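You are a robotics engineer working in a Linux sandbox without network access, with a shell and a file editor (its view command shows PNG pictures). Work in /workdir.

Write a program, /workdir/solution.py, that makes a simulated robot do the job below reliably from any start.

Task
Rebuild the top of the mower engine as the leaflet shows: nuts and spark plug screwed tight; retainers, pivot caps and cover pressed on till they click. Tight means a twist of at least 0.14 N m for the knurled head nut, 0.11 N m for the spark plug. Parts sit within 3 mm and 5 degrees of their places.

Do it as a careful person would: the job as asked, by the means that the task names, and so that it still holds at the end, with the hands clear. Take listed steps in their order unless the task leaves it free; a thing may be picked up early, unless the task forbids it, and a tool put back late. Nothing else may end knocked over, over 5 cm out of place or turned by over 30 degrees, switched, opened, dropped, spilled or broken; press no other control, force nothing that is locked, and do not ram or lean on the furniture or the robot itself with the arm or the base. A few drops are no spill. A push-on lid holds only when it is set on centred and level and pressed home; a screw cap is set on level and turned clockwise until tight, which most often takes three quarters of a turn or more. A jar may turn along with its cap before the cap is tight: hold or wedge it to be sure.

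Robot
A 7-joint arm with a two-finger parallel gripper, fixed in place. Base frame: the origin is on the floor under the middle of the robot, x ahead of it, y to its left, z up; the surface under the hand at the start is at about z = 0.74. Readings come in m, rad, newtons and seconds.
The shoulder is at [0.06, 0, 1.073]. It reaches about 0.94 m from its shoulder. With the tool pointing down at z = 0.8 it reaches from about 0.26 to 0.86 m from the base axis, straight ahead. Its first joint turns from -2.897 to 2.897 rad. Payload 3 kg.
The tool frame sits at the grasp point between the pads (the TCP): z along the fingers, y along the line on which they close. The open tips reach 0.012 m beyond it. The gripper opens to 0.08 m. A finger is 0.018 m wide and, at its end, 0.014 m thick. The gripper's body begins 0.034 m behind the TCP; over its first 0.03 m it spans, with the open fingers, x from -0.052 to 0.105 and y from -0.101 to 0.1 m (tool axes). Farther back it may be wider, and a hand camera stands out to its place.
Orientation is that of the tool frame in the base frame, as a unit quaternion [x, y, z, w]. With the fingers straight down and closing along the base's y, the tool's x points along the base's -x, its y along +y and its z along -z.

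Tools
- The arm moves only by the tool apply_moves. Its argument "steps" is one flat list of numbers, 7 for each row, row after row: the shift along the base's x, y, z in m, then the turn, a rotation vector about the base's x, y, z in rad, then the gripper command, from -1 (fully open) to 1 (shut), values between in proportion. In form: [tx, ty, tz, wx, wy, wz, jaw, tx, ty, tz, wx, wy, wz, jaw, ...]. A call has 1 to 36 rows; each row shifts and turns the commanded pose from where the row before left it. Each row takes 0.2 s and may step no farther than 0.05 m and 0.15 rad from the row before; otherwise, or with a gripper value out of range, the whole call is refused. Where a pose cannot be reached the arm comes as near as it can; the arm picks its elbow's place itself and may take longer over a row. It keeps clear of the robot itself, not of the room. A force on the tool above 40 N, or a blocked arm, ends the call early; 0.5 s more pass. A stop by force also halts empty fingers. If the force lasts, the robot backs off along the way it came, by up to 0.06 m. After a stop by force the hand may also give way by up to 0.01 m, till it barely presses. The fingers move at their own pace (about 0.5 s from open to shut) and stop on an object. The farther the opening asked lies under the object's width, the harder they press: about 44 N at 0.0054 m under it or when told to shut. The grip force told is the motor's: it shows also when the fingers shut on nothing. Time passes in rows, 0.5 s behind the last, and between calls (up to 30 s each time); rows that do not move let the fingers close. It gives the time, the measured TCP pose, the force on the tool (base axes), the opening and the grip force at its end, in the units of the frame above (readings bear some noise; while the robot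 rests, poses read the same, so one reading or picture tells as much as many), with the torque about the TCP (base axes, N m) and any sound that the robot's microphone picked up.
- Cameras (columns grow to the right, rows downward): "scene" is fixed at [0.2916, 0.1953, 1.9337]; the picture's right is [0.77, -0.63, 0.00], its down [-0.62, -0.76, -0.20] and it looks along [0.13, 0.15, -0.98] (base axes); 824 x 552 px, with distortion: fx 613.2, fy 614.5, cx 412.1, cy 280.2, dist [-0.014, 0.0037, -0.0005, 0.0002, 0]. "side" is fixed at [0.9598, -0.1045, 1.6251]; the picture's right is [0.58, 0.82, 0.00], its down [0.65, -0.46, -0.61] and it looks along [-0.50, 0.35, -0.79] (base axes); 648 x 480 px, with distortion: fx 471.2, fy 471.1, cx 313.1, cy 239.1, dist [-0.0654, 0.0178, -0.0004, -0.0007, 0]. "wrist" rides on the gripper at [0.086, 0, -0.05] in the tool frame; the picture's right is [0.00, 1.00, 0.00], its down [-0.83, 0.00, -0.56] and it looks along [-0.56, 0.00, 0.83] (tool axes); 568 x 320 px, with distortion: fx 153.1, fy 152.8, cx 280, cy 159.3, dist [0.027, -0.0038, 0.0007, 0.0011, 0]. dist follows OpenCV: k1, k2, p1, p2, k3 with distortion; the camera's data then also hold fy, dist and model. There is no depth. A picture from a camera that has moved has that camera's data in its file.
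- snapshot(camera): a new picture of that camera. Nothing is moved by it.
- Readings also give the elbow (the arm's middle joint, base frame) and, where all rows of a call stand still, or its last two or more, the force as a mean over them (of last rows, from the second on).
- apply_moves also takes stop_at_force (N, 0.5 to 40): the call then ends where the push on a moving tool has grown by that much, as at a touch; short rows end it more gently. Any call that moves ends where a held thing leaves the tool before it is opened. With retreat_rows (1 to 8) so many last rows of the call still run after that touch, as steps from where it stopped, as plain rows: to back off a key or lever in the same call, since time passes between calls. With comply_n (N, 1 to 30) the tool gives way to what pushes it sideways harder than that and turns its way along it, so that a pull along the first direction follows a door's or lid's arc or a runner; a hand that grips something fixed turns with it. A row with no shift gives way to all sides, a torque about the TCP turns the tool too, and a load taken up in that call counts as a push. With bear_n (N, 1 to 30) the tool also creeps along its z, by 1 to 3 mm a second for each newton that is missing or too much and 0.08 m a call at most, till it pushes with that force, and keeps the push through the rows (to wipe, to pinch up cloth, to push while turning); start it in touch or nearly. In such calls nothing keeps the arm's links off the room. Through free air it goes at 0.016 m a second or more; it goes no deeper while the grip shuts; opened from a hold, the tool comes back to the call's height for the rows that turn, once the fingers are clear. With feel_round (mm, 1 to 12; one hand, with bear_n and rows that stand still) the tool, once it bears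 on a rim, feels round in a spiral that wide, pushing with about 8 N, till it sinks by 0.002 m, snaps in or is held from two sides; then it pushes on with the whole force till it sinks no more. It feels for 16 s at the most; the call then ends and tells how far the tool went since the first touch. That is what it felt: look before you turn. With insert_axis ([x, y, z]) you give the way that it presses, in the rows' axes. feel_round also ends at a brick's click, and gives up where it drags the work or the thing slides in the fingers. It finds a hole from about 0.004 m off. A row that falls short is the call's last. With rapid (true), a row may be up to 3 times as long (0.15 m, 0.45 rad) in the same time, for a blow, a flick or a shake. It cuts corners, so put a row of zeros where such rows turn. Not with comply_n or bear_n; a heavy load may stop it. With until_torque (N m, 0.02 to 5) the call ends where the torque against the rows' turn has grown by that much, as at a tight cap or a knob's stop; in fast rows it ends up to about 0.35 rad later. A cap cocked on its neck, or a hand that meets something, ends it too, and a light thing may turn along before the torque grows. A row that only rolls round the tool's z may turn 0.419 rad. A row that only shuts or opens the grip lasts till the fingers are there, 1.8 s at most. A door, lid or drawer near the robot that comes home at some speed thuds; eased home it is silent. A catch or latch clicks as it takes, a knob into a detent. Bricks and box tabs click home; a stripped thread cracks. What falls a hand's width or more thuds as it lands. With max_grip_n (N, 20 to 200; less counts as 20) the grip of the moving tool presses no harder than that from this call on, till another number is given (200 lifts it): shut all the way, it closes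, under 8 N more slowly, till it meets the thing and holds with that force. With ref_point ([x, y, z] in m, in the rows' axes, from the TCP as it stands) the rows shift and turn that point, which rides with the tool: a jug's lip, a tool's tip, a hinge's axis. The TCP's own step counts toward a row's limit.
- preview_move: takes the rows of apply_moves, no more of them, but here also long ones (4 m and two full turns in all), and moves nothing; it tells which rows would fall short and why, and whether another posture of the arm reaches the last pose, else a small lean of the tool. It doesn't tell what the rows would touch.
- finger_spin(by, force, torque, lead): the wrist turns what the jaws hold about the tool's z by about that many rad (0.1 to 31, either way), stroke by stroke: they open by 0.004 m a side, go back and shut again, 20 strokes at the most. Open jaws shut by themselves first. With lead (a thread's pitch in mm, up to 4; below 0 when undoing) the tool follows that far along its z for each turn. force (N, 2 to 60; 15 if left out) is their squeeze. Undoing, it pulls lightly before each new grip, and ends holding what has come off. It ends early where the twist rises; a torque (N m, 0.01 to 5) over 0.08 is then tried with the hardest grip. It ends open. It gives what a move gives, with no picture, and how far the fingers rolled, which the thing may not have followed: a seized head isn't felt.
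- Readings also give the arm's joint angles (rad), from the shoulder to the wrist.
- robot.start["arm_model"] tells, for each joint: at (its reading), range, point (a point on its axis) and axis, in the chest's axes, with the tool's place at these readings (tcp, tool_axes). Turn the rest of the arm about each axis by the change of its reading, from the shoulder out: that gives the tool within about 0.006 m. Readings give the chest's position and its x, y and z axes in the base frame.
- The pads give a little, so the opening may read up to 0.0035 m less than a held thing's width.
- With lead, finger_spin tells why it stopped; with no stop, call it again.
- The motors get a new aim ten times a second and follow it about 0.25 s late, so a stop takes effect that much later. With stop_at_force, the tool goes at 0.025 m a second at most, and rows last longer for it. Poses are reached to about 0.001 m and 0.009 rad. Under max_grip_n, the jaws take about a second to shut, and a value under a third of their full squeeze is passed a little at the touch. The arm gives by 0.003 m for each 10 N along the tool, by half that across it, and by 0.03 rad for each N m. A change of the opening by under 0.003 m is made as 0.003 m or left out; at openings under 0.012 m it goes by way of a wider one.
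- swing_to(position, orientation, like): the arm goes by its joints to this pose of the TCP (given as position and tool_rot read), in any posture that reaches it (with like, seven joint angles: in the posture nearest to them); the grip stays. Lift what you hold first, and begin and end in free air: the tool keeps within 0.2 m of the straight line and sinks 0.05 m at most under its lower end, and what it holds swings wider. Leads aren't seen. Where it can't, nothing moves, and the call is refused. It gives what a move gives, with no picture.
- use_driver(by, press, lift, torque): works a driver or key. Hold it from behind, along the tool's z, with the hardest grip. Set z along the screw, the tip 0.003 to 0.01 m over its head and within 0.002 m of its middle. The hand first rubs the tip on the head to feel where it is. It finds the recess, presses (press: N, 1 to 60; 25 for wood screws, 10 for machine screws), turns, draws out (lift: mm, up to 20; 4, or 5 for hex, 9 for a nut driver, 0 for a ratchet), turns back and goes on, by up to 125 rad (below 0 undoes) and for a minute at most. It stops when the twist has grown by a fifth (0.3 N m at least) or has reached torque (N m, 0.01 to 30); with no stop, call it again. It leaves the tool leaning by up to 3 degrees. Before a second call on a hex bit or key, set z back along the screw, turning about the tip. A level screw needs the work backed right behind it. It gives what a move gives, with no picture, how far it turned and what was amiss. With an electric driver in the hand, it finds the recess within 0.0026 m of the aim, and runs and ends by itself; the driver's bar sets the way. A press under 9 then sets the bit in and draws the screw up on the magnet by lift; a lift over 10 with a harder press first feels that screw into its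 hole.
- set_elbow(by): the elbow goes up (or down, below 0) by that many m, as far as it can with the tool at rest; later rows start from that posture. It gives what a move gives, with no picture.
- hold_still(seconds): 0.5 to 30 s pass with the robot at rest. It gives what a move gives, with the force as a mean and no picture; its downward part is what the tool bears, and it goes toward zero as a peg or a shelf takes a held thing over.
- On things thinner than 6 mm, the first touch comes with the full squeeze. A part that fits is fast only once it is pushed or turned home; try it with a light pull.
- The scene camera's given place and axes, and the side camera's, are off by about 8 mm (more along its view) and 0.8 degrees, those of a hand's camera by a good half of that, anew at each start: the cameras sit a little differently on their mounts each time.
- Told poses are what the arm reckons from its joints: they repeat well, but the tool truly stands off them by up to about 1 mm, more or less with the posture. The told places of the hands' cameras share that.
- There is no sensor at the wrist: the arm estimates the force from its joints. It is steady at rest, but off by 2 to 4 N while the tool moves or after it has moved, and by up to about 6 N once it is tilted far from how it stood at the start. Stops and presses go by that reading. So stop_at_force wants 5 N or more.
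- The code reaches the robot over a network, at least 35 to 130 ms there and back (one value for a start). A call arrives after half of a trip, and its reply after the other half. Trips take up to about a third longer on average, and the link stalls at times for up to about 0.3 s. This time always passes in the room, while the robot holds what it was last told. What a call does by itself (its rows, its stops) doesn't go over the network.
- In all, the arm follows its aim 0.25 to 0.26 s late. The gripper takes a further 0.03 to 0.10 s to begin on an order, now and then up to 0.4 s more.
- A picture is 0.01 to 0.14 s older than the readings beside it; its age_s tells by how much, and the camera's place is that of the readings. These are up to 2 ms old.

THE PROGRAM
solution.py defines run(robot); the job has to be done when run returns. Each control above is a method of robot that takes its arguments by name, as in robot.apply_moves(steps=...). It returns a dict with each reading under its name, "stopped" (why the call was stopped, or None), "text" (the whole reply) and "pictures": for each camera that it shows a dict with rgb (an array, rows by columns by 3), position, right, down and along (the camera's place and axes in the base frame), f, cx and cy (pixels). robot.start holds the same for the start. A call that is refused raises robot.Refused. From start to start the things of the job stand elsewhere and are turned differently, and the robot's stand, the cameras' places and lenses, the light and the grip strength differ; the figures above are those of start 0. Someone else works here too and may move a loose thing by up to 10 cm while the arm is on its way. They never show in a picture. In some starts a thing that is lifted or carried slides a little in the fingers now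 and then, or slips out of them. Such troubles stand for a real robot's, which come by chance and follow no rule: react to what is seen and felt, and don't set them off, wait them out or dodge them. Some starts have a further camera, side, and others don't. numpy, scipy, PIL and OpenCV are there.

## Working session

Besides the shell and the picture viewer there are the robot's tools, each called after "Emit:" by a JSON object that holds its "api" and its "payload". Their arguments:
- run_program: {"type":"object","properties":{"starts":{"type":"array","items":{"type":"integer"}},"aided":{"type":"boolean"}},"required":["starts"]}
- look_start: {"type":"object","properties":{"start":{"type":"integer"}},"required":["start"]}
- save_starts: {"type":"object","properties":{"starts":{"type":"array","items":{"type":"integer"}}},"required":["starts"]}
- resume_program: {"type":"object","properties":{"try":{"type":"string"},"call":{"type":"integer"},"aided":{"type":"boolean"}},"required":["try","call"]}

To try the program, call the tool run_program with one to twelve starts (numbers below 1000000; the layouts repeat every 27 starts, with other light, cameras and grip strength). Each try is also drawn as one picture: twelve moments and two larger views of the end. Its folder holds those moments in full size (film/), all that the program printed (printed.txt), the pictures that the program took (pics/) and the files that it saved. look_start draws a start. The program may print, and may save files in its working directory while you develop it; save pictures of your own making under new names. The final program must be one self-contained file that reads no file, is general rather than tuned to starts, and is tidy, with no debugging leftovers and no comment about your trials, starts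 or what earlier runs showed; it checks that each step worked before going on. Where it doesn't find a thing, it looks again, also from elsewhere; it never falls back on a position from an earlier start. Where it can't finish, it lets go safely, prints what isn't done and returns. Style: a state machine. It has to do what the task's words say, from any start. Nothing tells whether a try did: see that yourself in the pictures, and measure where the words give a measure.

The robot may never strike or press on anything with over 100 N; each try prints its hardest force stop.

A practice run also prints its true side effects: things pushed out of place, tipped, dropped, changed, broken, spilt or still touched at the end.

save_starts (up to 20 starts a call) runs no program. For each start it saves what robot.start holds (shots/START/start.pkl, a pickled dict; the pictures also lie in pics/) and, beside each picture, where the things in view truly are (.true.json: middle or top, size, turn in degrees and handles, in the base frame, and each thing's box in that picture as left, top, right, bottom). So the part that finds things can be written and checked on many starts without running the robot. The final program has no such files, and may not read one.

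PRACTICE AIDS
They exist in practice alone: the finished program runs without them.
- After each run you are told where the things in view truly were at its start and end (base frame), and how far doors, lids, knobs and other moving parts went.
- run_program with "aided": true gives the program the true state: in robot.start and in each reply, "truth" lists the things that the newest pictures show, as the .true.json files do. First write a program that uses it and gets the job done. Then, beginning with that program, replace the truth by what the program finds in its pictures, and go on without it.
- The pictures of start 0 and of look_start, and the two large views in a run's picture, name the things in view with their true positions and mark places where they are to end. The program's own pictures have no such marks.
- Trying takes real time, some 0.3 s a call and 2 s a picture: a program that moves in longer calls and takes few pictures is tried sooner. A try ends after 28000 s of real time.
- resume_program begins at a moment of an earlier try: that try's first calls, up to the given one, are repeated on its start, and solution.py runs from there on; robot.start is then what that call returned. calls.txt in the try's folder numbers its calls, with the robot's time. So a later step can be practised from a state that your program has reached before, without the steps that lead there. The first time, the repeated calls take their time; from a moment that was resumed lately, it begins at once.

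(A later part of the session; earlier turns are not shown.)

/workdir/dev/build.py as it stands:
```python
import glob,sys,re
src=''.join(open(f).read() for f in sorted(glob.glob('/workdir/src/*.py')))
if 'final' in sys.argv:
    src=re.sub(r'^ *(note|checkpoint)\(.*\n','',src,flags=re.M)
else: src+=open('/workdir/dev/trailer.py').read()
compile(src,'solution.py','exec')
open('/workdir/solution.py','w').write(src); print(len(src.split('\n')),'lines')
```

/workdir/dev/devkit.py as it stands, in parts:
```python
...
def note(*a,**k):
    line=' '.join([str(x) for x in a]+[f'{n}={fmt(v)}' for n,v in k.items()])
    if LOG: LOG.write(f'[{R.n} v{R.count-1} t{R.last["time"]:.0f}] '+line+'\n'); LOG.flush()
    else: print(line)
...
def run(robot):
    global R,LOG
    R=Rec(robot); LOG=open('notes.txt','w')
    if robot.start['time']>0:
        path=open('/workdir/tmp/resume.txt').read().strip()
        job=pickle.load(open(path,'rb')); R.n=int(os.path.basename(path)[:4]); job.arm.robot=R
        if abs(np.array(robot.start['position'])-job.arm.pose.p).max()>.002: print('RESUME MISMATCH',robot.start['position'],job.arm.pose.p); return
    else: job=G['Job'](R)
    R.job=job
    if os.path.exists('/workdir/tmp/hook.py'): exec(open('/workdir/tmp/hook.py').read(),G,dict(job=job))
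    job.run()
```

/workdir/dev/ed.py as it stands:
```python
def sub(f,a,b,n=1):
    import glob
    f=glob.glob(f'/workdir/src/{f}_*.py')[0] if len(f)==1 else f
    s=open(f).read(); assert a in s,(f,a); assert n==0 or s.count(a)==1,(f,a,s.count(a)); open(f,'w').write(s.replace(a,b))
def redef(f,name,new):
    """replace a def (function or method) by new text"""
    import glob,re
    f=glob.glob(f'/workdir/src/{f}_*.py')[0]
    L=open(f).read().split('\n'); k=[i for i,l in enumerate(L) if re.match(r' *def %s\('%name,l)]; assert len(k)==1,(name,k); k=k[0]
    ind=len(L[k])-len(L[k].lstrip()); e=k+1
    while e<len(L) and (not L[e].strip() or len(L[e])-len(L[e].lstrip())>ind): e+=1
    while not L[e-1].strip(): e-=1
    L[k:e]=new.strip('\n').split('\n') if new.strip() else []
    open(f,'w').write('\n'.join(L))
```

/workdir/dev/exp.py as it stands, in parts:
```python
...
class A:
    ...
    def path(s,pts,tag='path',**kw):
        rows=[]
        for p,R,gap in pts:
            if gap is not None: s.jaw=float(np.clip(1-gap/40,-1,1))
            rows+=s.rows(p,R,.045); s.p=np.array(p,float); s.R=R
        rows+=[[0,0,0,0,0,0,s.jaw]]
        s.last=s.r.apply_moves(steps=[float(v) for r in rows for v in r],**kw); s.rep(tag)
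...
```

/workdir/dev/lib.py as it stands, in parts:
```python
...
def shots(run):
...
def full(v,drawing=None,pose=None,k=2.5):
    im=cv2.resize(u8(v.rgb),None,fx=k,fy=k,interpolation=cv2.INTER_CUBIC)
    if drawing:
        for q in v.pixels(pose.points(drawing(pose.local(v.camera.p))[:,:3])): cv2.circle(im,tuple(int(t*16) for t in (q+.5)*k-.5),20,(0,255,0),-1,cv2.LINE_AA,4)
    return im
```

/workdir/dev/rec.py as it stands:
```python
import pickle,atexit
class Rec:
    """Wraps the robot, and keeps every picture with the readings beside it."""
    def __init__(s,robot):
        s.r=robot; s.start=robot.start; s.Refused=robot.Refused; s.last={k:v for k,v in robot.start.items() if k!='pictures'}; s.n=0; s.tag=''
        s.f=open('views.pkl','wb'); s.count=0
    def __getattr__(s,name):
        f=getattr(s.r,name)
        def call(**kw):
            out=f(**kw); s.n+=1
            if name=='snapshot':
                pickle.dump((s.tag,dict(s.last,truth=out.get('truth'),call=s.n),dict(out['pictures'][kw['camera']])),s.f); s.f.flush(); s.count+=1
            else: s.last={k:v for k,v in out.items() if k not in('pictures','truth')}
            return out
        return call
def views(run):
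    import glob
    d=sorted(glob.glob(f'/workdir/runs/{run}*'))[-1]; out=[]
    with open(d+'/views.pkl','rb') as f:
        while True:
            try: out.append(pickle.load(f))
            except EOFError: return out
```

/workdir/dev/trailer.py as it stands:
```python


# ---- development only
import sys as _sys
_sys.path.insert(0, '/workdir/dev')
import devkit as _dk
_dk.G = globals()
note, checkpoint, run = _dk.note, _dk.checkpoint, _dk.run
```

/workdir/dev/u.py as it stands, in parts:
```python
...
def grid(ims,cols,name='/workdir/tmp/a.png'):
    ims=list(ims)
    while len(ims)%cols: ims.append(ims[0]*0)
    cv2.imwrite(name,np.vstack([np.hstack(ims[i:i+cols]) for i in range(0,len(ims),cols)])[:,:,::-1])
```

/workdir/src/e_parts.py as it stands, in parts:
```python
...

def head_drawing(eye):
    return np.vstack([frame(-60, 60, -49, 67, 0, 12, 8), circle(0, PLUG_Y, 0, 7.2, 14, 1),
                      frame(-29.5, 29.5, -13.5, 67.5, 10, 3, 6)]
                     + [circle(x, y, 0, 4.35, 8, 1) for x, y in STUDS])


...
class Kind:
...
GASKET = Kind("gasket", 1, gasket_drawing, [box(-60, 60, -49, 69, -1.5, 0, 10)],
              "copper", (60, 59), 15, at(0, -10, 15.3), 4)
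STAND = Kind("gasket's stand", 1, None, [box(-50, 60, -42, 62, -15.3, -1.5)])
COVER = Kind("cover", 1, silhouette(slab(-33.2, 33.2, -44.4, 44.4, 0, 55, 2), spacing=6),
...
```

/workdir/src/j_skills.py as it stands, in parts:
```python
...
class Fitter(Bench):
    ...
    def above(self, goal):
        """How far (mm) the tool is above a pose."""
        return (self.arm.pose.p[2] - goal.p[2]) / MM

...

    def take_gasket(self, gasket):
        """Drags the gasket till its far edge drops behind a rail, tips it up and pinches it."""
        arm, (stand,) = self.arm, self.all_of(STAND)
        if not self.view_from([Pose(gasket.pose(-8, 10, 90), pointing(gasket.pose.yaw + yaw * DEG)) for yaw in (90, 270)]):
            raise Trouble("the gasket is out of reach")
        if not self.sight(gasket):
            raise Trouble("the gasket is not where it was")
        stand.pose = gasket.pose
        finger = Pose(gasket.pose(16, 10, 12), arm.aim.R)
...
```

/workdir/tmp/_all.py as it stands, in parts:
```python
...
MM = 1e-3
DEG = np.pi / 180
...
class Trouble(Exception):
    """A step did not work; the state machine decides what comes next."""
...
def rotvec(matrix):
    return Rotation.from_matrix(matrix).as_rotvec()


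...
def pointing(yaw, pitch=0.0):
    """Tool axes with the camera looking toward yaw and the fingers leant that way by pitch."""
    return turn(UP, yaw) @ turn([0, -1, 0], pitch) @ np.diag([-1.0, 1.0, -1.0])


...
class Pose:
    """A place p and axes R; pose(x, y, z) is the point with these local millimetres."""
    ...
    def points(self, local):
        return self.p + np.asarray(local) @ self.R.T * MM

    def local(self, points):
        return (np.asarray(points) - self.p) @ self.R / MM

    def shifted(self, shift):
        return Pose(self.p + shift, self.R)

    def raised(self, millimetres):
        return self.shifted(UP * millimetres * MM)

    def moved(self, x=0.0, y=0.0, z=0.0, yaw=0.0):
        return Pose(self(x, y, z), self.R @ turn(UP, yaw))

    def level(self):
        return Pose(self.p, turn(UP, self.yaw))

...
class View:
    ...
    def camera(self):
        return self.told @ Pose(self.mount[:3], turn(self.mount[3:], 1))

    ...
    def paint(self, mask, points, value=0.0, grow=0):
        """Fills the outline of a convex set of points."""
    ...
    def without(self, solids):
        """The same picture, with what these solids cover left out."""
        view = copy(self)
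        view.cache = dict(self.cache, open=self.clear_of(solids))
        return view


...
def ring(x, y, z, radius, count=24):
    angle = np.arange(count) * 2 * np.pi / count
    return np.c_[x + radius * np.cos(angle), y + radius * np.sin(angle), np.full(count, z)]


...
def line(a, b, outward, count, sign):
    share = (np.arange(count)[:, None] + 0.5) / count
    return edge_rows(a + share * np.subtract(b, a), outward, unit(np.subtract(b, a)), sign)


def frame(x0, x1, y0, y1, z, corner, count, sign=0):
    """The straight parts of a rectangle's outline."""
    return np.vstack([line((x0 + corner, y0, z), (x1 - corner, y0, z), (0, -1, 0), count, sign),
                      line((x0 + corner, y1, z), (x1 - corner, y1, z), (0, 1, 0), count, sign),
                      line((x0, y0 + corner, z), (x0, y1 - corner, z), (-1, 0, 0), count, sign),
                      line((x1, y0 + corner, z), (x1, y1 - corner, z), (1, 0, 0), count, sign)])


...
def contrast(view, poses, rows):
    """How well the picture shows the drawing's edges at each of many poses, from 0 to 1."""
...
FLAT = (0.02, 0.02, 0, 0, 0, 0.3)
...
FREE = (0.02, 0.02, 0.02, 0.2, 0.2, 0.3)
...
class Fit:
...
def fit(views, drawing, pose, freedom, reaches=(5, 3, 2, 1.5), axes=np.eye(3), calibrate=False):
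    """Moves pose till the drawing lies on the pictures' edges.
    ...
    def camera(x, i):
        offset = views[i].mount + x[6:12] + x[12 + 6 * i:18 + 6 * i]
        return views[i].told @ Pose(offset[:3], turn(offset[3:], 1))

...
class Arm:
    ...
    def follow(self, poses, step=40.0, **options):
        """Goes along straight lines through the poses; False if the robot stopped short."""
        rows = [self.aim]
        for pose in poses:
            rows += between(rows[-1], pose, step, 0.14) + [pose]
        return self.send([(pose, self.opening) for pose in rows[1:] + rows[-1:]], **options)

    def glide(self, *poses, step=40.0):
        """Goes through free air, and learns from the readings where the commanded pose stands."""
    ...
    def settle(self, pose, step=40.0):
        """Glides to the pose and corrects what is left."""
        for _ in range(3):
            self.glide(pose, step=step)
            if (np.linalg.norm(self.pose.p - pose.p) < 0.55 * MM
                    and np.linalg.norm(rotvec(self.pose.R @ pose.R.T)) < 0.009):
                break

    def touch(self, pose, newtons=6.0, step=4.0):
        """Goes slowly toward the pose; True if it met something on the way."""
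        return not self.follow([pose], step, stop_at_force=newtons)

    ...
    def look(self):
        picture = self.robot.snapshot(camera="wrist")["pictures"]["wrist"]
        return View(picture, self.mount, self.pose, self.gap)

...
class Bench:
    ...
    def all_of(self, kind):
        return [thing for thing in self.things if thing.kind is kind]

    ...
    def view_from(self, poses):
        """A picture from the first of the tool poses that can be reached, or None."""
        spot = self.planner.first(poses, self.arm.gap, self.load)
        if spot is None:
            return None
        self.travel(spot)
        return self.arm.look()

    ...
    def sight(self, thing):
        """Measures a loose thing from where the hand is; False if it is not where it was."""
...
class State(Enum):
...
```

Emit:
{"api": "resume_program", "payload": {"try": "041_start3", "call": 58, "aided": true}}

```text
start 3: the program ran to its end; ended at 141 s after 17 calls; force stops 0; side effects: none; picture: runs/042_start3/film.png
truly, at the start (base frame, m): copper head gasket middle [0.325, 0.631, 0.755], turned -38.0 degrees; cylinder head middle [0.169, 0.53, 0.78], turned 110.0 degrees; push rod middle [0.677, 0.316, 0.808], turned -46.0 degrees; valve spring middle [0.6, 0.103, 0.75], turned 57.0 degrees; rocker arm middle [0.244, 0.834, 0.745], turned 172.0 degrees; push rod middle [0.712, 0.277, 0.808], turned -46.0 degrees; valve spring middle [0.673, 0.481, 0.75], turned -108.0 degrees; rocker arm middle [0.407, 0.706, 0.745], turned 1.0 degrees; knurled head nut middle [0.539, 0.266, 0.749], turned -26.0 degrees; knurled head nut middle [0.514, 0.223, 0.749], turned 132.0 degrees; knurled head nut middle [0.703, -0.018, 0.749], turned 86.0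 degrees; knurled head nut middle [0.553, 0.21, 0.749], turned 41.0 degrees; spark plug middle [0.45, 0.205, 0.75], turned -124.0 degrees; spring retainer middle [0.557, 0.576, 0.744], turned 118.0 degrees; spring retainer middle [0.755, 0.442, 0.744], turned 97.0 degrees; red pivot cap middle [0.589, 0.148, 0.748], turned 51.0 degrees
truly, at the end (base frame, m): copper head gasket middle [0.309, 0.644, 0.755], turned -37.0 degrees; cylinder head middle [0.169, 0.53, 0.78], turned 110.0 degrees; push rod middle [0.677, 0.316, 0.808], turned -46.0 degrees; valve spring middle [0.6, 0.103, 0.75], turned 57.0 degrees; rocker arm middle [0.244, 0.834, 0.745], turned 172.0 degrees; push rod middle [0.712, 0.277, 0.808], turned -46.0 degrees; valve spring middle [0.673, 0.481, 0.75], turned -108.0 degrees; rocker arm middle [0.407, 0.706, 0.745], turned 1.0 degrees; knurled head nut middle [0.539, 0.266, 0.749], turned -26.0 degrees; knurled head nut middle [0.514, 0.223, 0.749], turned 132.0 degrees; knurled head nut middle [0.703, -0.018, 0.749], turned 86.0 degrees; knurled head nut middle [0.553, 0.21, 0.749], turned 41.0 degrees; spark plug middle [0.45, 0.205, 0.75], turned -124.0 degrees; spring retainer middle [0.689, 0.134, 0.744], turned -79.0 degrees; spring retainer middle [0.755, 0.442, 0.744], turned 97.0 degrees; red pivot cap middle [0.589, 0.148, 0.748], turned 51.0 degrees
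Trouble: the fingers did not close on the gasket.
Not done: gasket, head, nut, nut, nut, nut, spark plug, spring, spring, retainer, retainer, push rod, push rod, rocker, rocker, pivot cap, pivot cap, cover.
```

```bash
cd /workdir; cat runs/042_start3/notes.txt; cut -c1-330 runs/042_start3/trace.txt | sed 's/q\[[^]]*\]//'; cat > dev/t1.py <<'E'
import sys;sys.path.insert(0,'/workdir/dev')
from lib import *
V=shots('042')
grid([full(v,k=1.3) for v in V[1:]],2)
E
python dev/t1.py
```

```text
[58 v-1 t107] == FETCH gasket cpu=0.01 wall=0.01
[63 v1 t116] sight gasket match=0.91 seen=0.99 share=0.74 moved=0.45
[65 v1 t120] gasket touch above=1.06
[68 v2 t125] dragged match=0.93 at=(-32.8,0.24,0.79) turn=(-0.06,0.31,-0.16)
[73 v3 t138] leaning match=0.28 seen=0.97 edge=(3.3,33.9,-6.5) turn=(0.68,53.2,1.50) foot=(29.6,9.6,14.0)
[75 v3 t141] pinch gap=0.00
[75 v3 t141] == RECOVER gasket cpu=0.48 wall=15.0
[75 v3 t141] == FINISH gasket cpu=0.48 wall=15.0
59 apply_moves n11  t109.8 p[0.6796, 0.1316, 1.074] F[0.2, 1.3, 0.4] T[-0.11, 0.15, -0.02] g0.0296 0.1  
60 swing_to n0  t112.8 p[0.3185, 0.6361, 1.0725] F[1.2, 1.4, 0.3] T[-0.14, 0.36, 0.0] g0.0296 0.1  
61 apply_moves n10  t116.1 p[0.3167, 0.6374, 0.8449] F[0.6, 1.6, -0.9] T[0.01, 0.19, 0.11] g0.0296 0.1  
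64 apply_moves n4  t117.8 p[0.3359, 0.622, 0.7732] F[-0.1, 1.7, 0.6] T[-0.19, 0.01, -0.15] g0.0 33.1  
65 apply_moves n8 {'stop_at_force': 5} t119.6 p[0.3357, 0.6221, 0.7674] F[0.3, 0.4, 1.3] T[-0.11, 0.18, -0.02] g0.0 33.4  {'stopped': "stopped in row 6: the force on the tool changed by as much as was asked; the commanded pose now lies on the row's line, as far along as the tool
66 apply_moves n17 {'bear_n': 6} t123.6 p[0.3015, 0.647, 0.7672] F[2.5, -0.5, 7.4] T[0.08, 0.21, -0.06] g0.0 33.4  
67 apply_moves n4  t124.9 p[0.3011, 0.647, 0.8344] F[1.3, 1.5, 0.6] T[-0.03, 0.25, -0.02] g0.0 33.9  
69 apply_moves n7  t127.0 p[0.2545, 0.6842, 0.8331] F[1.2, 1.5, 0.3] T[-0.25, 0.32, -0.02] g0.0796 0.0  
70 apply_moves n7  t129.0 p[0.2588, 0.6815, 0.7861] F[1.4, 1.7, 0.3] T[-0.32, 0.33, -0.04] g0.0796 0.0  
71 apply_moves n15 {'stop_at_force': 7} t132.6 p[0.278, 0.6663, 0.7849] F[1.3, 1.9, 1.0] T[-0.29, 0.25, -0.15] g0.0796 0.1  
72 apply_moves n24  t137.9 p[0.3141, 0.6383, 0.865] F[2.1, 1.0, 0.2] T[-0.14, 0.35, -0.28] g0.0796 0.1  
74 apply_moves n9  t140.5 p[0.2911, 0.6557, 0.8414] F[1.7, 0.5, 1.0] T[-0.07, 0.39, -0.17] g0.0088 0.1  
75 apply_moves n1  t141.3 p[0.2911, 0.6558, 0.8414] F[1.7, 0.7, 1.0] T[-0.08, 0.39, -0.17] g0.0 33.5  
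```

View /workdir/tmp/a.png

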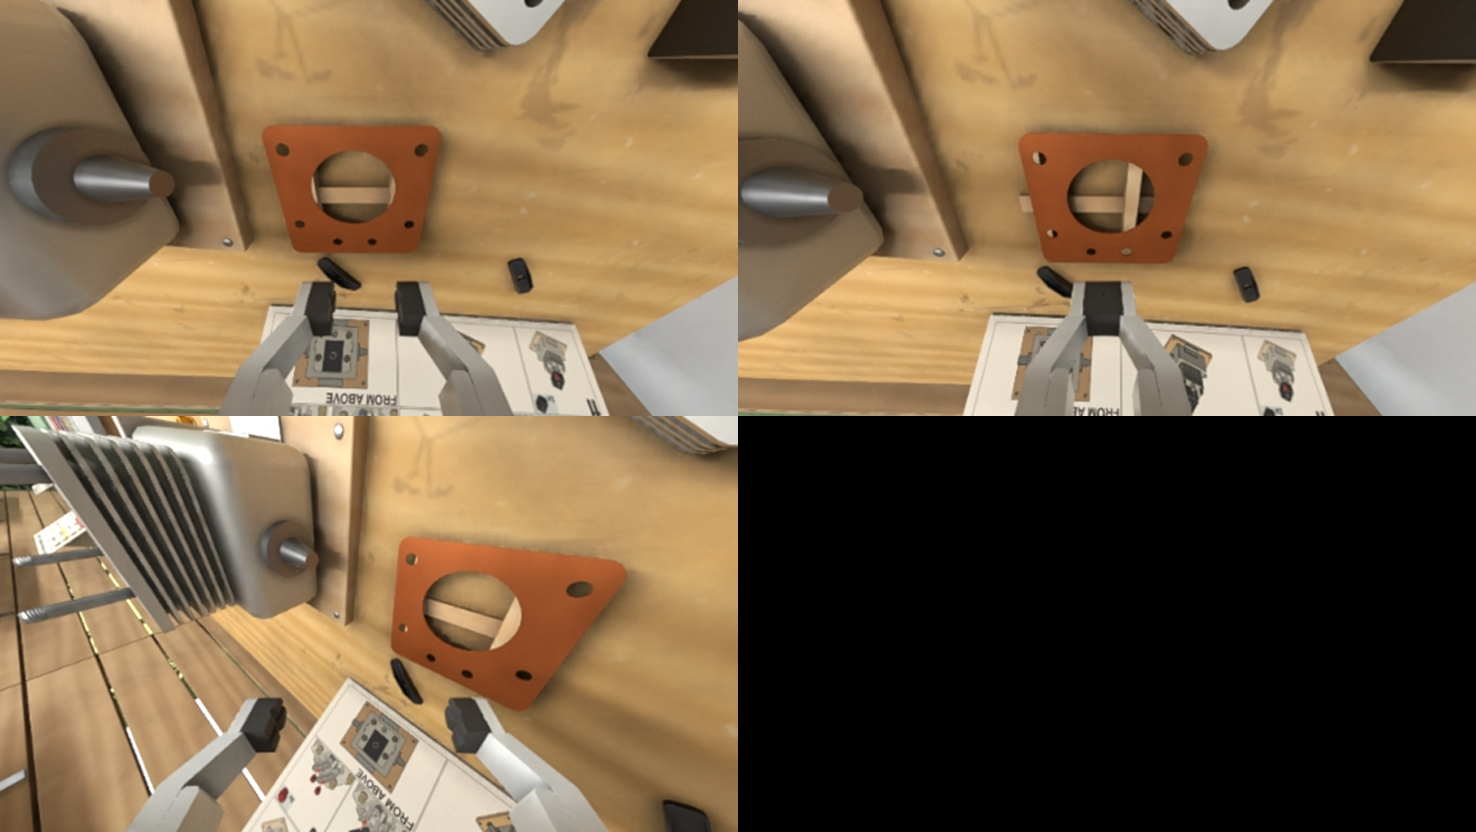

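```bash
cd /workdir; for n in 009 010 011 012; do echo "=== $n"; tail -n +3 runs/${n}_start3/solution.py | cut -c1-200; cut -c1-120 runs/${n}_start3/printed.txt | grep -v '^  ' | head -14; done
```

```text
=== 009
def run(robot):
    a=A(robot)
    R=tool(GAS[3]+np.pi); a.jaw=1
    a.move(at(GAS,0,0,200),R)
    for x,y in [(0,0),(0,-14),(0,14),(16,0),(-16,0),(0,50)]:
        a.move(at(GAS,x,y,18),tag='-')
        a.move(at(GAS,x,y,2),step=.002,stop_at_force=5,tag=f'probe {x} {y}')
        a.move(at(GAS,x,y,18),tag='-')
    a.move(at(GAS,0,0,100)); a.snap('g')
1 move [0.3178, 0.6223, 0.9549] [ 0.8 -1.  -0.1] [-3  3  1] F [-0.6, 1.2, -0.5] T [-0.09, 0.0, 0.04] gap 0.0 24.7 t 4.4 
2 - [0.3176, 0.6228, 0.7735] [ 0.6 -0.5  0.5] [-3  3 -2] F [1.1, 1.3, 0.3] T [0.01, 0.14, 0.01] gap 0.0 24.6 t 6.1  
3 probe 0 0 [0.318, 0.6229, 0.7675] [ 1.  -0.4 10.5] [-3  3 -2] F [0.4, 0.9, 1.1] T [0.01, 0.08, 0.15] gap 0.0 25.2 t 7.
4 - [0.3164, 0.6233, 0.7721] [-0.6  0.  -0.9] [-3  3 -2] F [0.6, 1.4, -0.2] T [-0.04, 0.06, 0.11] gap 0.0 24.7 t 8.9  
5 - [0.3086, 0.6118, 0.7723] [ 0.1 -0.4 -0.7] [-4  1 -2] F [1.0, 1.9, 0.6] T [-0.12, 0.16, 0.08] gap 0.0 24.9 t 9.9  
6 probe 0 -14 [0.3086, 0.6123, 0.7672] [ 0.1  0.1 10.2] [-3  3 -2] F [0.0, 1.9, 1.6] T [-0.17, 0.14, 0.13] gap 0.0 25.1 
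7 - [0.3081, 0.6119, 0.7731] [-0.4 -0.3  0.1] [-3  3 -2] F [1.0, 1.8, -0.3] T [-0.01, 0.18, 0.08] gap 0.0 24.8 t 12.6  
8 - [0.3252, 0.634, 0.7727] [-0.3 -0.4 -0.3] [-3  3 -2] F [-0.3, 1.3, -0.7] T [0.01, 0.11, 0.07] gap 0.0 24.7 t 13.6  
9 probe 0 14 [0.325, 0.6343, 0.7673] [-0.5 -0.1 10.3] [-3  3 -2] F [-0.2, 1.2, 1.7] T [-0.04, 0.17, 0.09] gap 0.0 25.0 t
10 - [0.3259, 0.6346, 0.7735] [0.4 0.2 0.5] [-3  3 -2] F [0.2, 1.2, -0.6] T [-0.09, 0.18, -0.04] gap 0.0 25.3 t 16.1  
11 - [0.3303, 0.6133, 0.7731] [ 0.6 -0.2  0.1] [-2  1 -4] F [-0.1, 2.0, 1.0] T [-0.1, -0.01, -0.07] gap 0.0 24.6 t 17.1 
12 probe 16 0 [0.3297, 0.6135, 0.7672] [ 0.  -0.  10.2] [-2  1 -4] F [0.6, 0.2, 1.5] T [-0.03, 0.12, -0.06] gap 0.0 24.6
13 - [0.3297, 0.6132, 0.7728] [ 0.  -0.3 -0.2] [-2  1 -4] F [1.4, 1.6, 0.7] T [-0.1, 0.18, -0.2] gap 0.0 24.6 t 19.6  
14 - [0.3044, 0.6326, 0.7735] [ 0.1 -0.5  0.5] [-2  1 -4] F [-0.2, 1.4, -1.2] T [-0.12, -0.06, -0.13] gap 0.0 24.4 t 20.
=== 010
def pose(F,P,th,gap,y=10):
    z=np.array([np.cos(th),-np.sin(th)]); u=np.array([np.sin(th),np.cos(th)])
    t=np.array(P)-12*z+gap/2*u
    R=Rot.from_euler('z',F[3])*Rot.from_euler('y',-(np.pi/2-th))*tool(np.pi/2)
    return at(F,t[0],y,t[1]),R,gap
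def run(robot):
    a=A(robot); F=np.r_[GAS[:2],.74,GAS[3]]; th=D(55)
    a.move(*pose(F,(-70,200),th,80)[:2])
    a.move(*pose(F,(-68,30),th,80)[:2]); a.snap('a')
    a.move(*pose(F,(-68,9),th,80)[:2],step=.005)
    a.move(*pose(F,(-54,9),th,80)[:2],step=.004); a.snap('b'); a.snap('b','side')
    z=np.array([np.cos(th),-np.sin(th)])
    def E(al):
        return (np.array([40,14])+100*np.array([-np.cos(al),np.sin(al)]) if al<D(44) else np.array([54.4,0])+120*np.array([-np.cos(al),np.sin(al)]))+[3+6*al,0]
    a.path([pose(F,E(D(al))+6*z,th,80) for al in range(2,26,2)]); a.snap('c'); a.snap('c','side')
    a.path([pose(F,E(D(al))+6*z,th,80) for al in range(26,56,2)]); a.snap('d'); a.snap('d','side')
    P=E(D(54))+6*z
    a.path([pose(F,P+k*z,th,80) for k in range(2,12,2)]); a.snap('e')
    P=P+10*z
    a.path([pose(F,P,th,g) for g in range(72,0,-8)]); a.grip(max_grip_n=200); a.snap('f'); a.snap('f','side')
    a.rel(z=40,step=.01); a.call('hold_still',seconds=.5); a.snap('g'); a.snap('g','side')
1 move [0.2878, 0.658, 0.9717] [-0.3 -0.1 -1.1] [-4  5 -5] F [1.7, 0.7, -0.2] T [-0.14, 0.31, -0.14] gap 0.08 0.0 t 2.6 
2 move [0.2896, 0.6562, 0.8024] [-0.1 -0.7 -0.4] [-1  2 -6] F [0.1, 0.1, 1.0] T [0.0, 0.15, 0.09] gap 0.08 0.0 t 4.1  
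4 move [0.2897, 0.6566, 0.7821] [-0.  -0.3  0.3] [-1  2 -6] F [1.4, 1.6, 0.6] T [-0.23, 0.16, -0.01] gap 0.08 0.1 t 6.0 
5 move [0.3012, 0.6483, 0.7819] [ 0.4 -0.1  0.1] [-1  2 -6] F [1.1, 1.3, 0.5] T [-0.21, 0.15, 0.15] gap 0.08 0.0 t 7.5  
8 path [0.31, 0.6411, 0.8227] [-0.  -0.2  0.2] [-1  2 -6] F [1.7, 1.6, 1.0] T [-0.13, 0.31, 0.03] gap 0.08 0.1 t 10.9  
11 path [0.3405, 0.6182, 0.8647] [ 0.1  0.3 -0.2] [-1  2 -6] F [0.6, 1.6, 0.8] T [-0.27, 0.17, 0.01] gap 0.08 0.1 t 14.8
14 path [0.3454, 0.6145, 0.8568] [0.4 0.1 0.1] [-1  2 -6] F [1.2, 0.6, 0.1] T [-0.23, 0.11, -0.01] gap 0.08 0.0 t 16.7  
16 path [0.3215, 0.6328, 0.8359] [-0.1  0.4 -0.2] [0 5 2] F [1.6, 0.6, 0.6] T [-0.08, 0.23, -0.07] gap 0.0088 0.1 t 19.3
17 grip [0.3216, 0.6327, 0.8359] [ 0.   0.3 -0.2] [0 5 2] F [1.7, 0.7, 0.7] T [-0.08, 0.24, -0.07] gap 0.0 33.8 t 20.1  
20 move [0.3215, 0.6322, 0.876] [-0.1 -0.2 -0.1] [0 5 2] F [1.6, 1.7, -0.5] T [-0.32, 0.08, -0.24] gap 0.0 33.3 t 22.0  
21 hold_still [0.3215, 0.6322, 0.8759] [-0.1 -0.2 -0.2] [0 5 2] F [1.7, 1.7, -0.5] T [-0.31, 0.1, -0.24] gap 0.0 33.1 t 
=== 011
def pose(F,P,th,gap,y=10):
    z=np.array([np.cos(th),-np.sin(th)]); u=np.array([np.sin(th),np.cos(th)])
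    t=np.array(P)-12*z+gap/2*u
    R=Rot.from_euler('z',F[3])*Rot.from_euler('y',-(np.pi/2-th))*tool(np.pi/2)
    return at(F,t[0],y,t[1]),R,gap
def run(robot):
    a=A(robot); F=np.r_[GAS[:2],.74,GAS[3]]; th=D(50)
    a.move(*pose(F,(-70,200),th,80)[:2])
    a.move(*pose(F,(-68,20),th,80)[:2])
    a.move(*pose(F,(-68,0),th,80)[:2],step=.002,stop_at_force=5); a.snap('a')
    h=(a.p[2]-pose(F,(-68,0),th,80)[0][2])*1000; print('tip corner height at touch',h)
    for P in [(-58,h+.7),(-54,h+.7),(-53,h+4),(-52,h+8),(-50,h+14),(-48,h+22),(-45,h+30)]:
        a.move(*pose(F,P,th,80)[:2],step=.002); a.snap('%d %d'%P)
1 move [0.2866, 0.6595, 0.9747] [ 0.8 -0.4 -0.2] [0 0 0] F [1.9, 0.5, 0.2] T [-0.11, 0.32, -0.13] gap 0.08 0.0 t 2.6  
2 move [0.2869, 0.6585, 0.7946] [-0.5 -0.2 -0.3] [ 0 -2  1] F [0.2, 0.8, 0.1] T [-0.14, 0.12, 0.06] gap 0.08 0.0 t 4.3  
3 move [0.2875, 0.6584, 0.7841] [ 0.1 -0.3  9.2] [2 1 0] F [1.6, 0.8, 1.5] T [-0.17, 0.24, 0.06] gap 0.08 0.0 t 6.5 stop
tip corner height at touch 9.195962295110771
5 move [0.2958, 0.6524, 0.7841] [ 0.5 -0.2 -0.7] [ 0 -2  1] F [1.4, 1.2, 0.3] T [-0.31, 0.22, 0.02] gap 0.08 0.0 t 8.4  
7 move [0.299, 0.6501, 0.7843] [ 0.5 -0.1 -0.5] [ 0 -2  1] F [1.2, 1.4, 0.6] T [-0.26, 0.31, 0.0] gap 0.08 0.1 t 9.6  
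9 move [0.2993, 0.6495, 0.7877] [ 0.  -0.1 -0.4] [ 0 -2  1] F [2.0, 1.8, 1.1] T [-0.26, 0.37, -0.07] gap 0.08 0.0 t 10.8
11 move [0.3003, 0.649, 0.7912] [ 0.2  0.  -0.9] [ 0 -2  1] F [1.6, 1.2, 1.7] T [-0.19, 0.44, 0.01] gap 0.08 0.0 t 12.2 
13 move [0.3025, 0.6476, 0.7973] [ 0.8 -0.1 -0.8] [ 0 -2  1] F [0.6, 0.8, -0.2] T [-0.25, 0.24, 0.08] gap 0.08 0.1 t 13.
15 move [0.304, 0.6467, 0.8051] [ 0.8  0.2 -1. ] [ 0 -2  1] F [1.2, 1.3, 0.0] T [-0.24, 0.32, -0.05] gap 0.08 0.0 t 15.7
17 move [0.3061, 0.6448, 0.8139] [ 0.5  0.1 -0.2] [ 0 -2  1] F [1.1, 2.2, 0.0] T [-0.29, 0.15, -0.15] gap 0.08 0.0 t 17.
=== 012
def pose(F,P,th,gap,y=10):
    z=np.array([np.cos(th),-np.sin(th)]); u=np.array([np.sin(th),np.cos(th)])
    t=np.array(P)-12*z+gap/2*u
    R=Rot.from_euler('z',F[3])*Rot.from_euler('y',-(np.pi/2-th))*tool(np.pi/2)
    return at(F,t[0],y,t[1]),R,gap
def run(robot):
    a=A(robot); F=np.r_[GAS[:2],.74,GAS[3]]; th=D(52)
    a.jaw=1
    a.move(at(F,10,10,200),tool(F[3]+np.pi/2))
    a.move(at(F,10,10,34))
    a.move(at(F,10,10,20),step=.002,stop_at_force=5)
    a.move(at(F,-26,10,(a.p[2]-.74)*1000),step=.003,bear_n=6); a.snap('drag')
    a.p=np.array(a.last['position']); a.jaw=-1
    a.rel(z=50); a.snap('up'); a.snap('up','side')
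    a.move(*pose(F,(-110,60),th,80)[:2])
    a.move(*pose(F,(-106,11),th,80)[:2],step=.01); a.snap('a')
    z=np.array([np.cos(th),-np.sin(th)])
    def E(al): return np.array([30,7])+119*np.array([-np.cos(al),np.sin(al)])
    a.move(*pose(F,E(D(6.7))+12*z,th,80)[:2],step=.002,stop_at_force=6); a.snap('b')
    a.path([pose(F,E(D(al))+12*z,th,80) for al in range(8,28,2)]); a.snap('c'); a.snap('c','side')
    a.path([pose(F,E(D(al))+12*z,th,80) for al in range(28,54,2)]); a.snap('d'); a.snap('d','side')
1 move [0.331, 0.6249, 0.9401] [-0.  -0.2  0.1] [ 3  4 -2] F [0.6, 0.9, -0.9] T [-0.05, 0.2, -0.07] gap 0.0 24.7 t 2.7  
2 move [0.3314, 0.6255, 0.7741] [0.4 0.4 0.1] [ 3  4 -3] F [-1.0, 1.1, -0.1] T [-0.04, -0.04, 0.04] gap 0.0 24.6 t 4.3  
3 move [0.3317, 0.6251, 0.7675] [ 0.7 -0.   7.5] [ 3  4 -3] F [0.3, 0.9, 1.6] T [-0.14, 0.05, 0.12] gap 0.0 25.2 t 6.1 s
4 move [0.3032, 0.6481, 0.7672] [ 0.7  1.  -0.3] [ 4  2 -2] F [3.4, 0.5, 4.9] T [-0.11, 0.18, 0.05] gap 0.0 24.7 t 9.4  
6 move [0.3024, 0.6474, 0.8156] [-0.8 -0.7 -1.6] [ 4  2 -2] F [0.8, 1.7, 0.6] T [-0.11, 0.16, 0.1] gap 0.08 0.1 t 10.7  
9 move [0.2544, 0.6832, 0.8318] [-0.7 -0.4 -2.3] [ 4  3 -4] F [1.1, 0.6, -0.2] T [-0.02, 0.15, -0.06] gap 0.08 0.2 t 12.
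10 move [0.2578, 0.68, 0.7825] [-0.4 -1.2 -2.6] [ 4  3 -4] F [2.1, 0.6, 1.6] T [-0.13, 0.25, 0.03] gap 0.08 0.0 t 14.3  
12 move [0.2773, 0.6654, 0.7833] [-0.9 -0.4 -2.2] [-1  0 -4] F [0.7, 2.2, 0.2] T [-0.36, 0.04, -0.14] gap 0.08 0.0 t 17.
14 path [0.2859, 0.6578, 0.8216] [-1.2 -1.1 -2.2] [-1  0 -4] F [1.2, 1.7, -0.1] T [-0.29, 0.1, -0.13] gap 0.08 0.1 t 20.
17 path [0.3127, 0.6372, 0.863] [-1.1 -1.2 -2.4] [-1  0 -4] F [1.2, 2.4, 0.2] T [-0.3, 0.25, -0.26] gap 0.08 0.0 t 24.1 
```

```bash
cd /workdir; python - <<'E'
import sys;sys.path.insert(0,'/workdir/dev')
from ed import *
sub('e','''def head_drawing(eye):''','''def stand_drawing(eye):
    return np.vstack([frame(30, 40, -40, 60, -1.5, 2, 12, -1), frame(-40, -30, -40, 60, -1.5, 2, 12, -1),
                      line((-28, 2, -8.5), (28, 2, -8.5), (0, -1, 0), 8, -1),
                      line((-28, 18, -8.5), (28, 18, -8.5), (0, 1, 0), 8, -1)])


def head_drawing(eye):''')
sub('e','''Kind("gasket's stand", 1, None,''','''Kind("gasket's stand", 1, stand_drawing,''')
sub('j','''    def take_gasket(self, gasket):''','''    def measure_gasket(self, gasket, stand):
        """Measures the gasket and its stand, which slides along a little when it is dragged."""
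        view = self.arm.look()
        for thing, freedom in ((gasket, FREE), (stand, FLAT)):
            poses = [thing.pose.level().moved(x, y) for x in np.arange(-45, 46, 1.5) for y in (-3, 0, 3)]
            rows = thing.kind.drawing(thing.pose.local(view.camera.p))
            found = fit([view], thing.kind.drawing, poses[np.argmax(contrast(view, poses, rows))], freedom)
            note("measure", thing.kind.name, match=found.match, seen=found.seen, at=thing.pose.local(found.pose.p), turn=rotvec(thing.pose.R.T @ found.pose.R) / DEG)
            if found.match < 0.5:
                raise Trouble(f"the {thing.kind.name} is not where it was")
            thing.pose = found.pose
            view = view.without(gasket.solids)
            view.paint(view.open, gasket.pose.points(ring(0, 0, 0, 31.5)), 1.0)

    def take_gasket(self, gasket):''')
E
cat > tmp/hook.py <<'E'
def trial(job):
    arm=job.arm; gasket,=job.all_of(GASKET); stand,=job.all_of(STAND)
    job.view_from([Pose(gasket.pose(-8, 10, 90), pointing(gasket.pose.yaw + 90 * DEG))]); job.sight(gasket); stand.pose=gasket.pose
    arm.opening=0
    def back():
        arm.glide(Pose(stand.pose(-15,10,80),arm.aim.R)); job.measure_gasket(gasket,stand); note('offset',at=stand.pose.local(gasket.pose.p),yaw=(gasket.pose.yaw-stand.pose.yaw)/DEG)
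    def top(x):
        f=Pose(gasket.pose(x,10,12),arm.aim.R); arm.settle(f.raised(6)); arm.touch(f.raised(-4),5,2); note('touch',above=job.above(f),F=arm.force); return arm.pose
    for mode,d,depth in (('pos',-25,.5),('pos',25,.5),('pos',-25,1.0),('pos',25,1.0),('bear',-25,2),('bear',25,2),('bear',-25,6),('bear',25,6),('edge',-27,.9),('edge',27,.9)):
        f=top(16 if d<0 else 25); x=gasket.pose.R[:,0]*MM; note('---',mode,d,depth)
        if mode=='pos': arm.follow([f.raised(-depth),f.raised(-depth).shifted(x*d)],2); note('F',F=arm.force,z=job.above(f))
        elif mode=='bear': arm.follow([f.shifted(x*d)],3,bear_n=depth)
        else:
            s=Pose(np.r_[gasket.pose(-np.sign(d)*78,10)[:2],f.p[2]],f.R); arm.glide(f.raised(5),s.raised(5)); arm.settle(s.raised(-depth)); note('z',z=job.above(f)); arm.follow([s.raised(-depth).shifted(x*(d+np.sign(d)*4))],3); note('F',F=arm.force,z=job.above(f))
        arm.glide(arm.aim.raised(10)); back()
trial(job); job.state=State.DONE
E
sed -i "s/exec(open('\/workdir\/tmp\/hook.py').read(),G,dict(job=job))/G['job']=job; exec(open('\/workdir\/tmp\/hook.py').read(),G)/" dev/devkit.py; python dev/build.py
```

```text
2001 lines
```

Emit:
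{"api": "resume_program", "payload": {"try": "041_start3", "call": 58}}

```text
start 3: the program crashed; ended at 204 s after 66 calls; force stops 1, the hardest at 40 N; side effects: none; picture: runs/043_start3/film.png
truly, at the start (base frame, m): copper head gasket middle [0.325, 0.631, 0.755], turned -38.0 degrees; cylinder head middle [0.169, 0.53, 0.78], turned 110.0 degrees; push rod middle [0.677, 0.316, 0.808], turned -46.0 degrees; valve spring middle [0.6, 0.103, 0.75], turned 57.0 degrees; rocker arm middle [0.244, 0.834, 0.745], turned 172.0 degrees; push rod middle [0.712, 0.277, 0.808], turned -46.0 degrees; valve spring middle [0.673, 0.481, 0.75], turned -108.0 degrees; rocker arm middle [0.407, 0.706, 0.745], turned 1.0 degrees; knurled head nut middle [0.539, 0.266, 0.749], turned -26.0 degrees; knurled head nut middle [0.514, 0.223, 0.749], turned 132.0 degrees; knurled head nut middle [0.703, -0.018, 0.749], turned 86.0 degrees; knurled head nut middle [0.553, 0.21, 0.749], turned 41.0 degrees; spark plug middle [0.45, 0.205, 0.75], turned -124.0 degrees; spring retainer middle [0.557, 0.576, 0.744], turned 118.0 degrees; spring retainer middle [0.755, 0.442, 0.744], turned 97.0 degrees; red pivot cap middle [0.589, 0.148, 0.748], turned 51.0 degrees
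truly, at the end (base frame, m): copper head gasket middle [0.33, 0.633, 0.755], turned -38.0 degrees; cylinder head middle [0.169, 0.53, 0.78], turned 110.0 degrees; push rod middle [0.677, 0.316, 0.808], turned -46.0 degrees; valve spring middle [0.6, 0.103, 0.75], turned 57.0 degrees; rocker arm middle [0.244, 0.834, 0.745], turned 172.0 degrees; push rod middle [0.712, 0.277, 0.808], turned -46.0 degrees; valve spring middle [0.673, 0.481, 0.75], turned -108.0 degrees; rocker arm middle [0.407, 0.706, 0.745], turned 1.0 degrees; knurled head nut middle [0.539, 0.266, 0.749], turned -26.0 degrees; knurled head nut middle [0.514, 0.223, 0.749], turned 132.0 degrees; knurled head nut middle [0.703, -0.018, 0.749], turned 86.0 degrees; knurled head nut middle [0.553, 0.21, 0.749], turned 41.0 degrees; spark plug middle [0.45, 0.205, 0.75], turned -124.0 degrees; spring retainer middle [0.689, 0.134, 0.744], turned -79.0 degrees; spring retainer middle [0.755, 0.442, 0.744], turned 97.0 degrees; red pivot cap middle [0.589, 0.148, 0.748], turned 51.0 degrees
Traceback (most recent call last):
  File "/workdir/dev/devkit.py", line 74, in run
    if os.path.exists('/workdir/tmp/hook.py'): G['job']=job; exec(open('/workdir/tmp/hook.py').read(),G)
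                                                             ~~~~^^^^^^^^^^^^^^^^^^^^^^^^^^^^^^^^^^^^^^^
  File "<string>", line 16, in <module>
  File "<string>", line 14, in trial
  File "solution.py", line 960, in glide
    raise Trouble("the arm was stopped on its way")
<run_path>.Trouble: the arm was stopped on its way
```

```bash
cd /workdir; cut -d' ' -f4- runs/043_start3/notes.txt
```

```text
sight gasket match=0.91 seen=0.99 share=0.74 moved=0.46
touch above=1.06 F=(0.30,0.70,0.90)
--- pos -25 0.5
F F=(2.2,0.72,2.5) z=-0.20
measure gasket match=0.89 seen=1.00 at=(-12.4,0.96,0.46) turn=(0.19,0.21,-0.26)
measure gasket's stand match=0.96 seen=0.21 at=(-0.06,-1.33,0.00) turn=(0.00,0.00,0.07)
offset at=(-12.4,2.3,0.46) yaw=-0.32
touch above=0.65 F=(0.90,0.00,1.00)
--- pos 25 0.5
F F=(-5.3,4.0,3.5) z=-0.10
measure gasket match=0.89 seen=1.00 at=(14.0,-0.05,0.17) turn=(-0.04,-0.08,0.53)
measure gasket's stand match=1.00 seen=0.17 at=(0.51,-0.00,0.00) turn=(0.00,0.00,0.27)
offset at=(1.18,2.2,0.58) yaw=-0.07
touch above=0.29 F=(0.90,0.80,0.50)
--- pos -25 1.0
F F=(1.65,0.28,2.9) z=0.00
measure gasket match=0.87 seen=1.00 at=(-13.7,1.53,-0.19) turn=(0.12,-0.04,-0.43)
measure gasket's stand match=1.00 seen=0.21 at=(-0.56,0.17,0.00) turn=(0.00,0.00,0.11)
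offset at=(-12.0,3.6,0.42) yaw=-0.61
touch above=0.82 F=(0.50,0.30,1.20)
--- pos 25 1.0
F F=(-4.3,7.1,2.1) z=-0.20
measure gasket match=0.90 seen=1.00 at=(14.3,0.41,0.00) turn=(-0.02,0.15,0.98)
measure gasket's stand match=1.00 seen=0.17 at=(0.30,-0.01,0.00) turn=(0.00,0.00,-0.34)
offset at=(2.0,3.9,0.41) yaw=0.71
touch above=0.67 F=(0.20,1.00,1.90)
--- bear -25 2
measure gasket match=0.89 seen=1.00 at=(-6.5,0.61,0.24) turn=(-0.22,-0.05,-0.43)
measure gasket's stand match=0.95 seen=0.17 at=(-1.09,-0.03,0.00) turn=(0.00,0.00,-0.12)
offset at=(-3.4,4.4,0.68) yaw=0.39
touch above=0.45 F=(0.10,1.80,1.60)
--- bear 25 2
measure gasket match=0.88 seen=1.00 at=(5.0,-0.72,-0.08) turn=(0.09,-0.04,0.27)
measure gasket's stand match=1.00 seen=0.17 at=(-0.03,-0.03,0.00) turn=(0.00,0.00,-0.26)
offset at=(1.65,3.8,0.58) yaw=0.92
touch above=0.49 F=(-0.90,2.0,1.30)
--- bear -25 6
measure gasket match=0.88 seen=1.00 at=(-20.3,1.44,0.08) turn=(0.06,0.24,-0.57)
measure gasket's stand match=1.00 seen=0.17 at=(-9.3,-0.25,0.00) turn=(0.00,0.00,0.27)
offset at=(-9.4,5.2,0.71) yaw=0.09
touch above=0.38 F=(0.40,1.50,0.50)
--- bear 25 6
measure gasket match=0.88 seen=1.00 at=(23.0,1.06,-0.14) turn=(-0.23,-0.21,0.17)
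measure gasket's stand match=1.00 seen=0.20 at=(0.47,0.10,0.00) turn=(0.00,0.00,0.05)
offset at=(13.1,6.1,0.42) yaw=0.20
touch above=0.69 F=(1.00,1.40,1.40)
--- edge -27 0.9
!! {'stopped': 'stopped in row 4: the force on the tool passed its limit at 40 N (the readings are from after the stop); the commanded pose is now the measured one', 'stopped in row 4': 'the force on the tool passed its limit at 40 N (the readings are from after 
```

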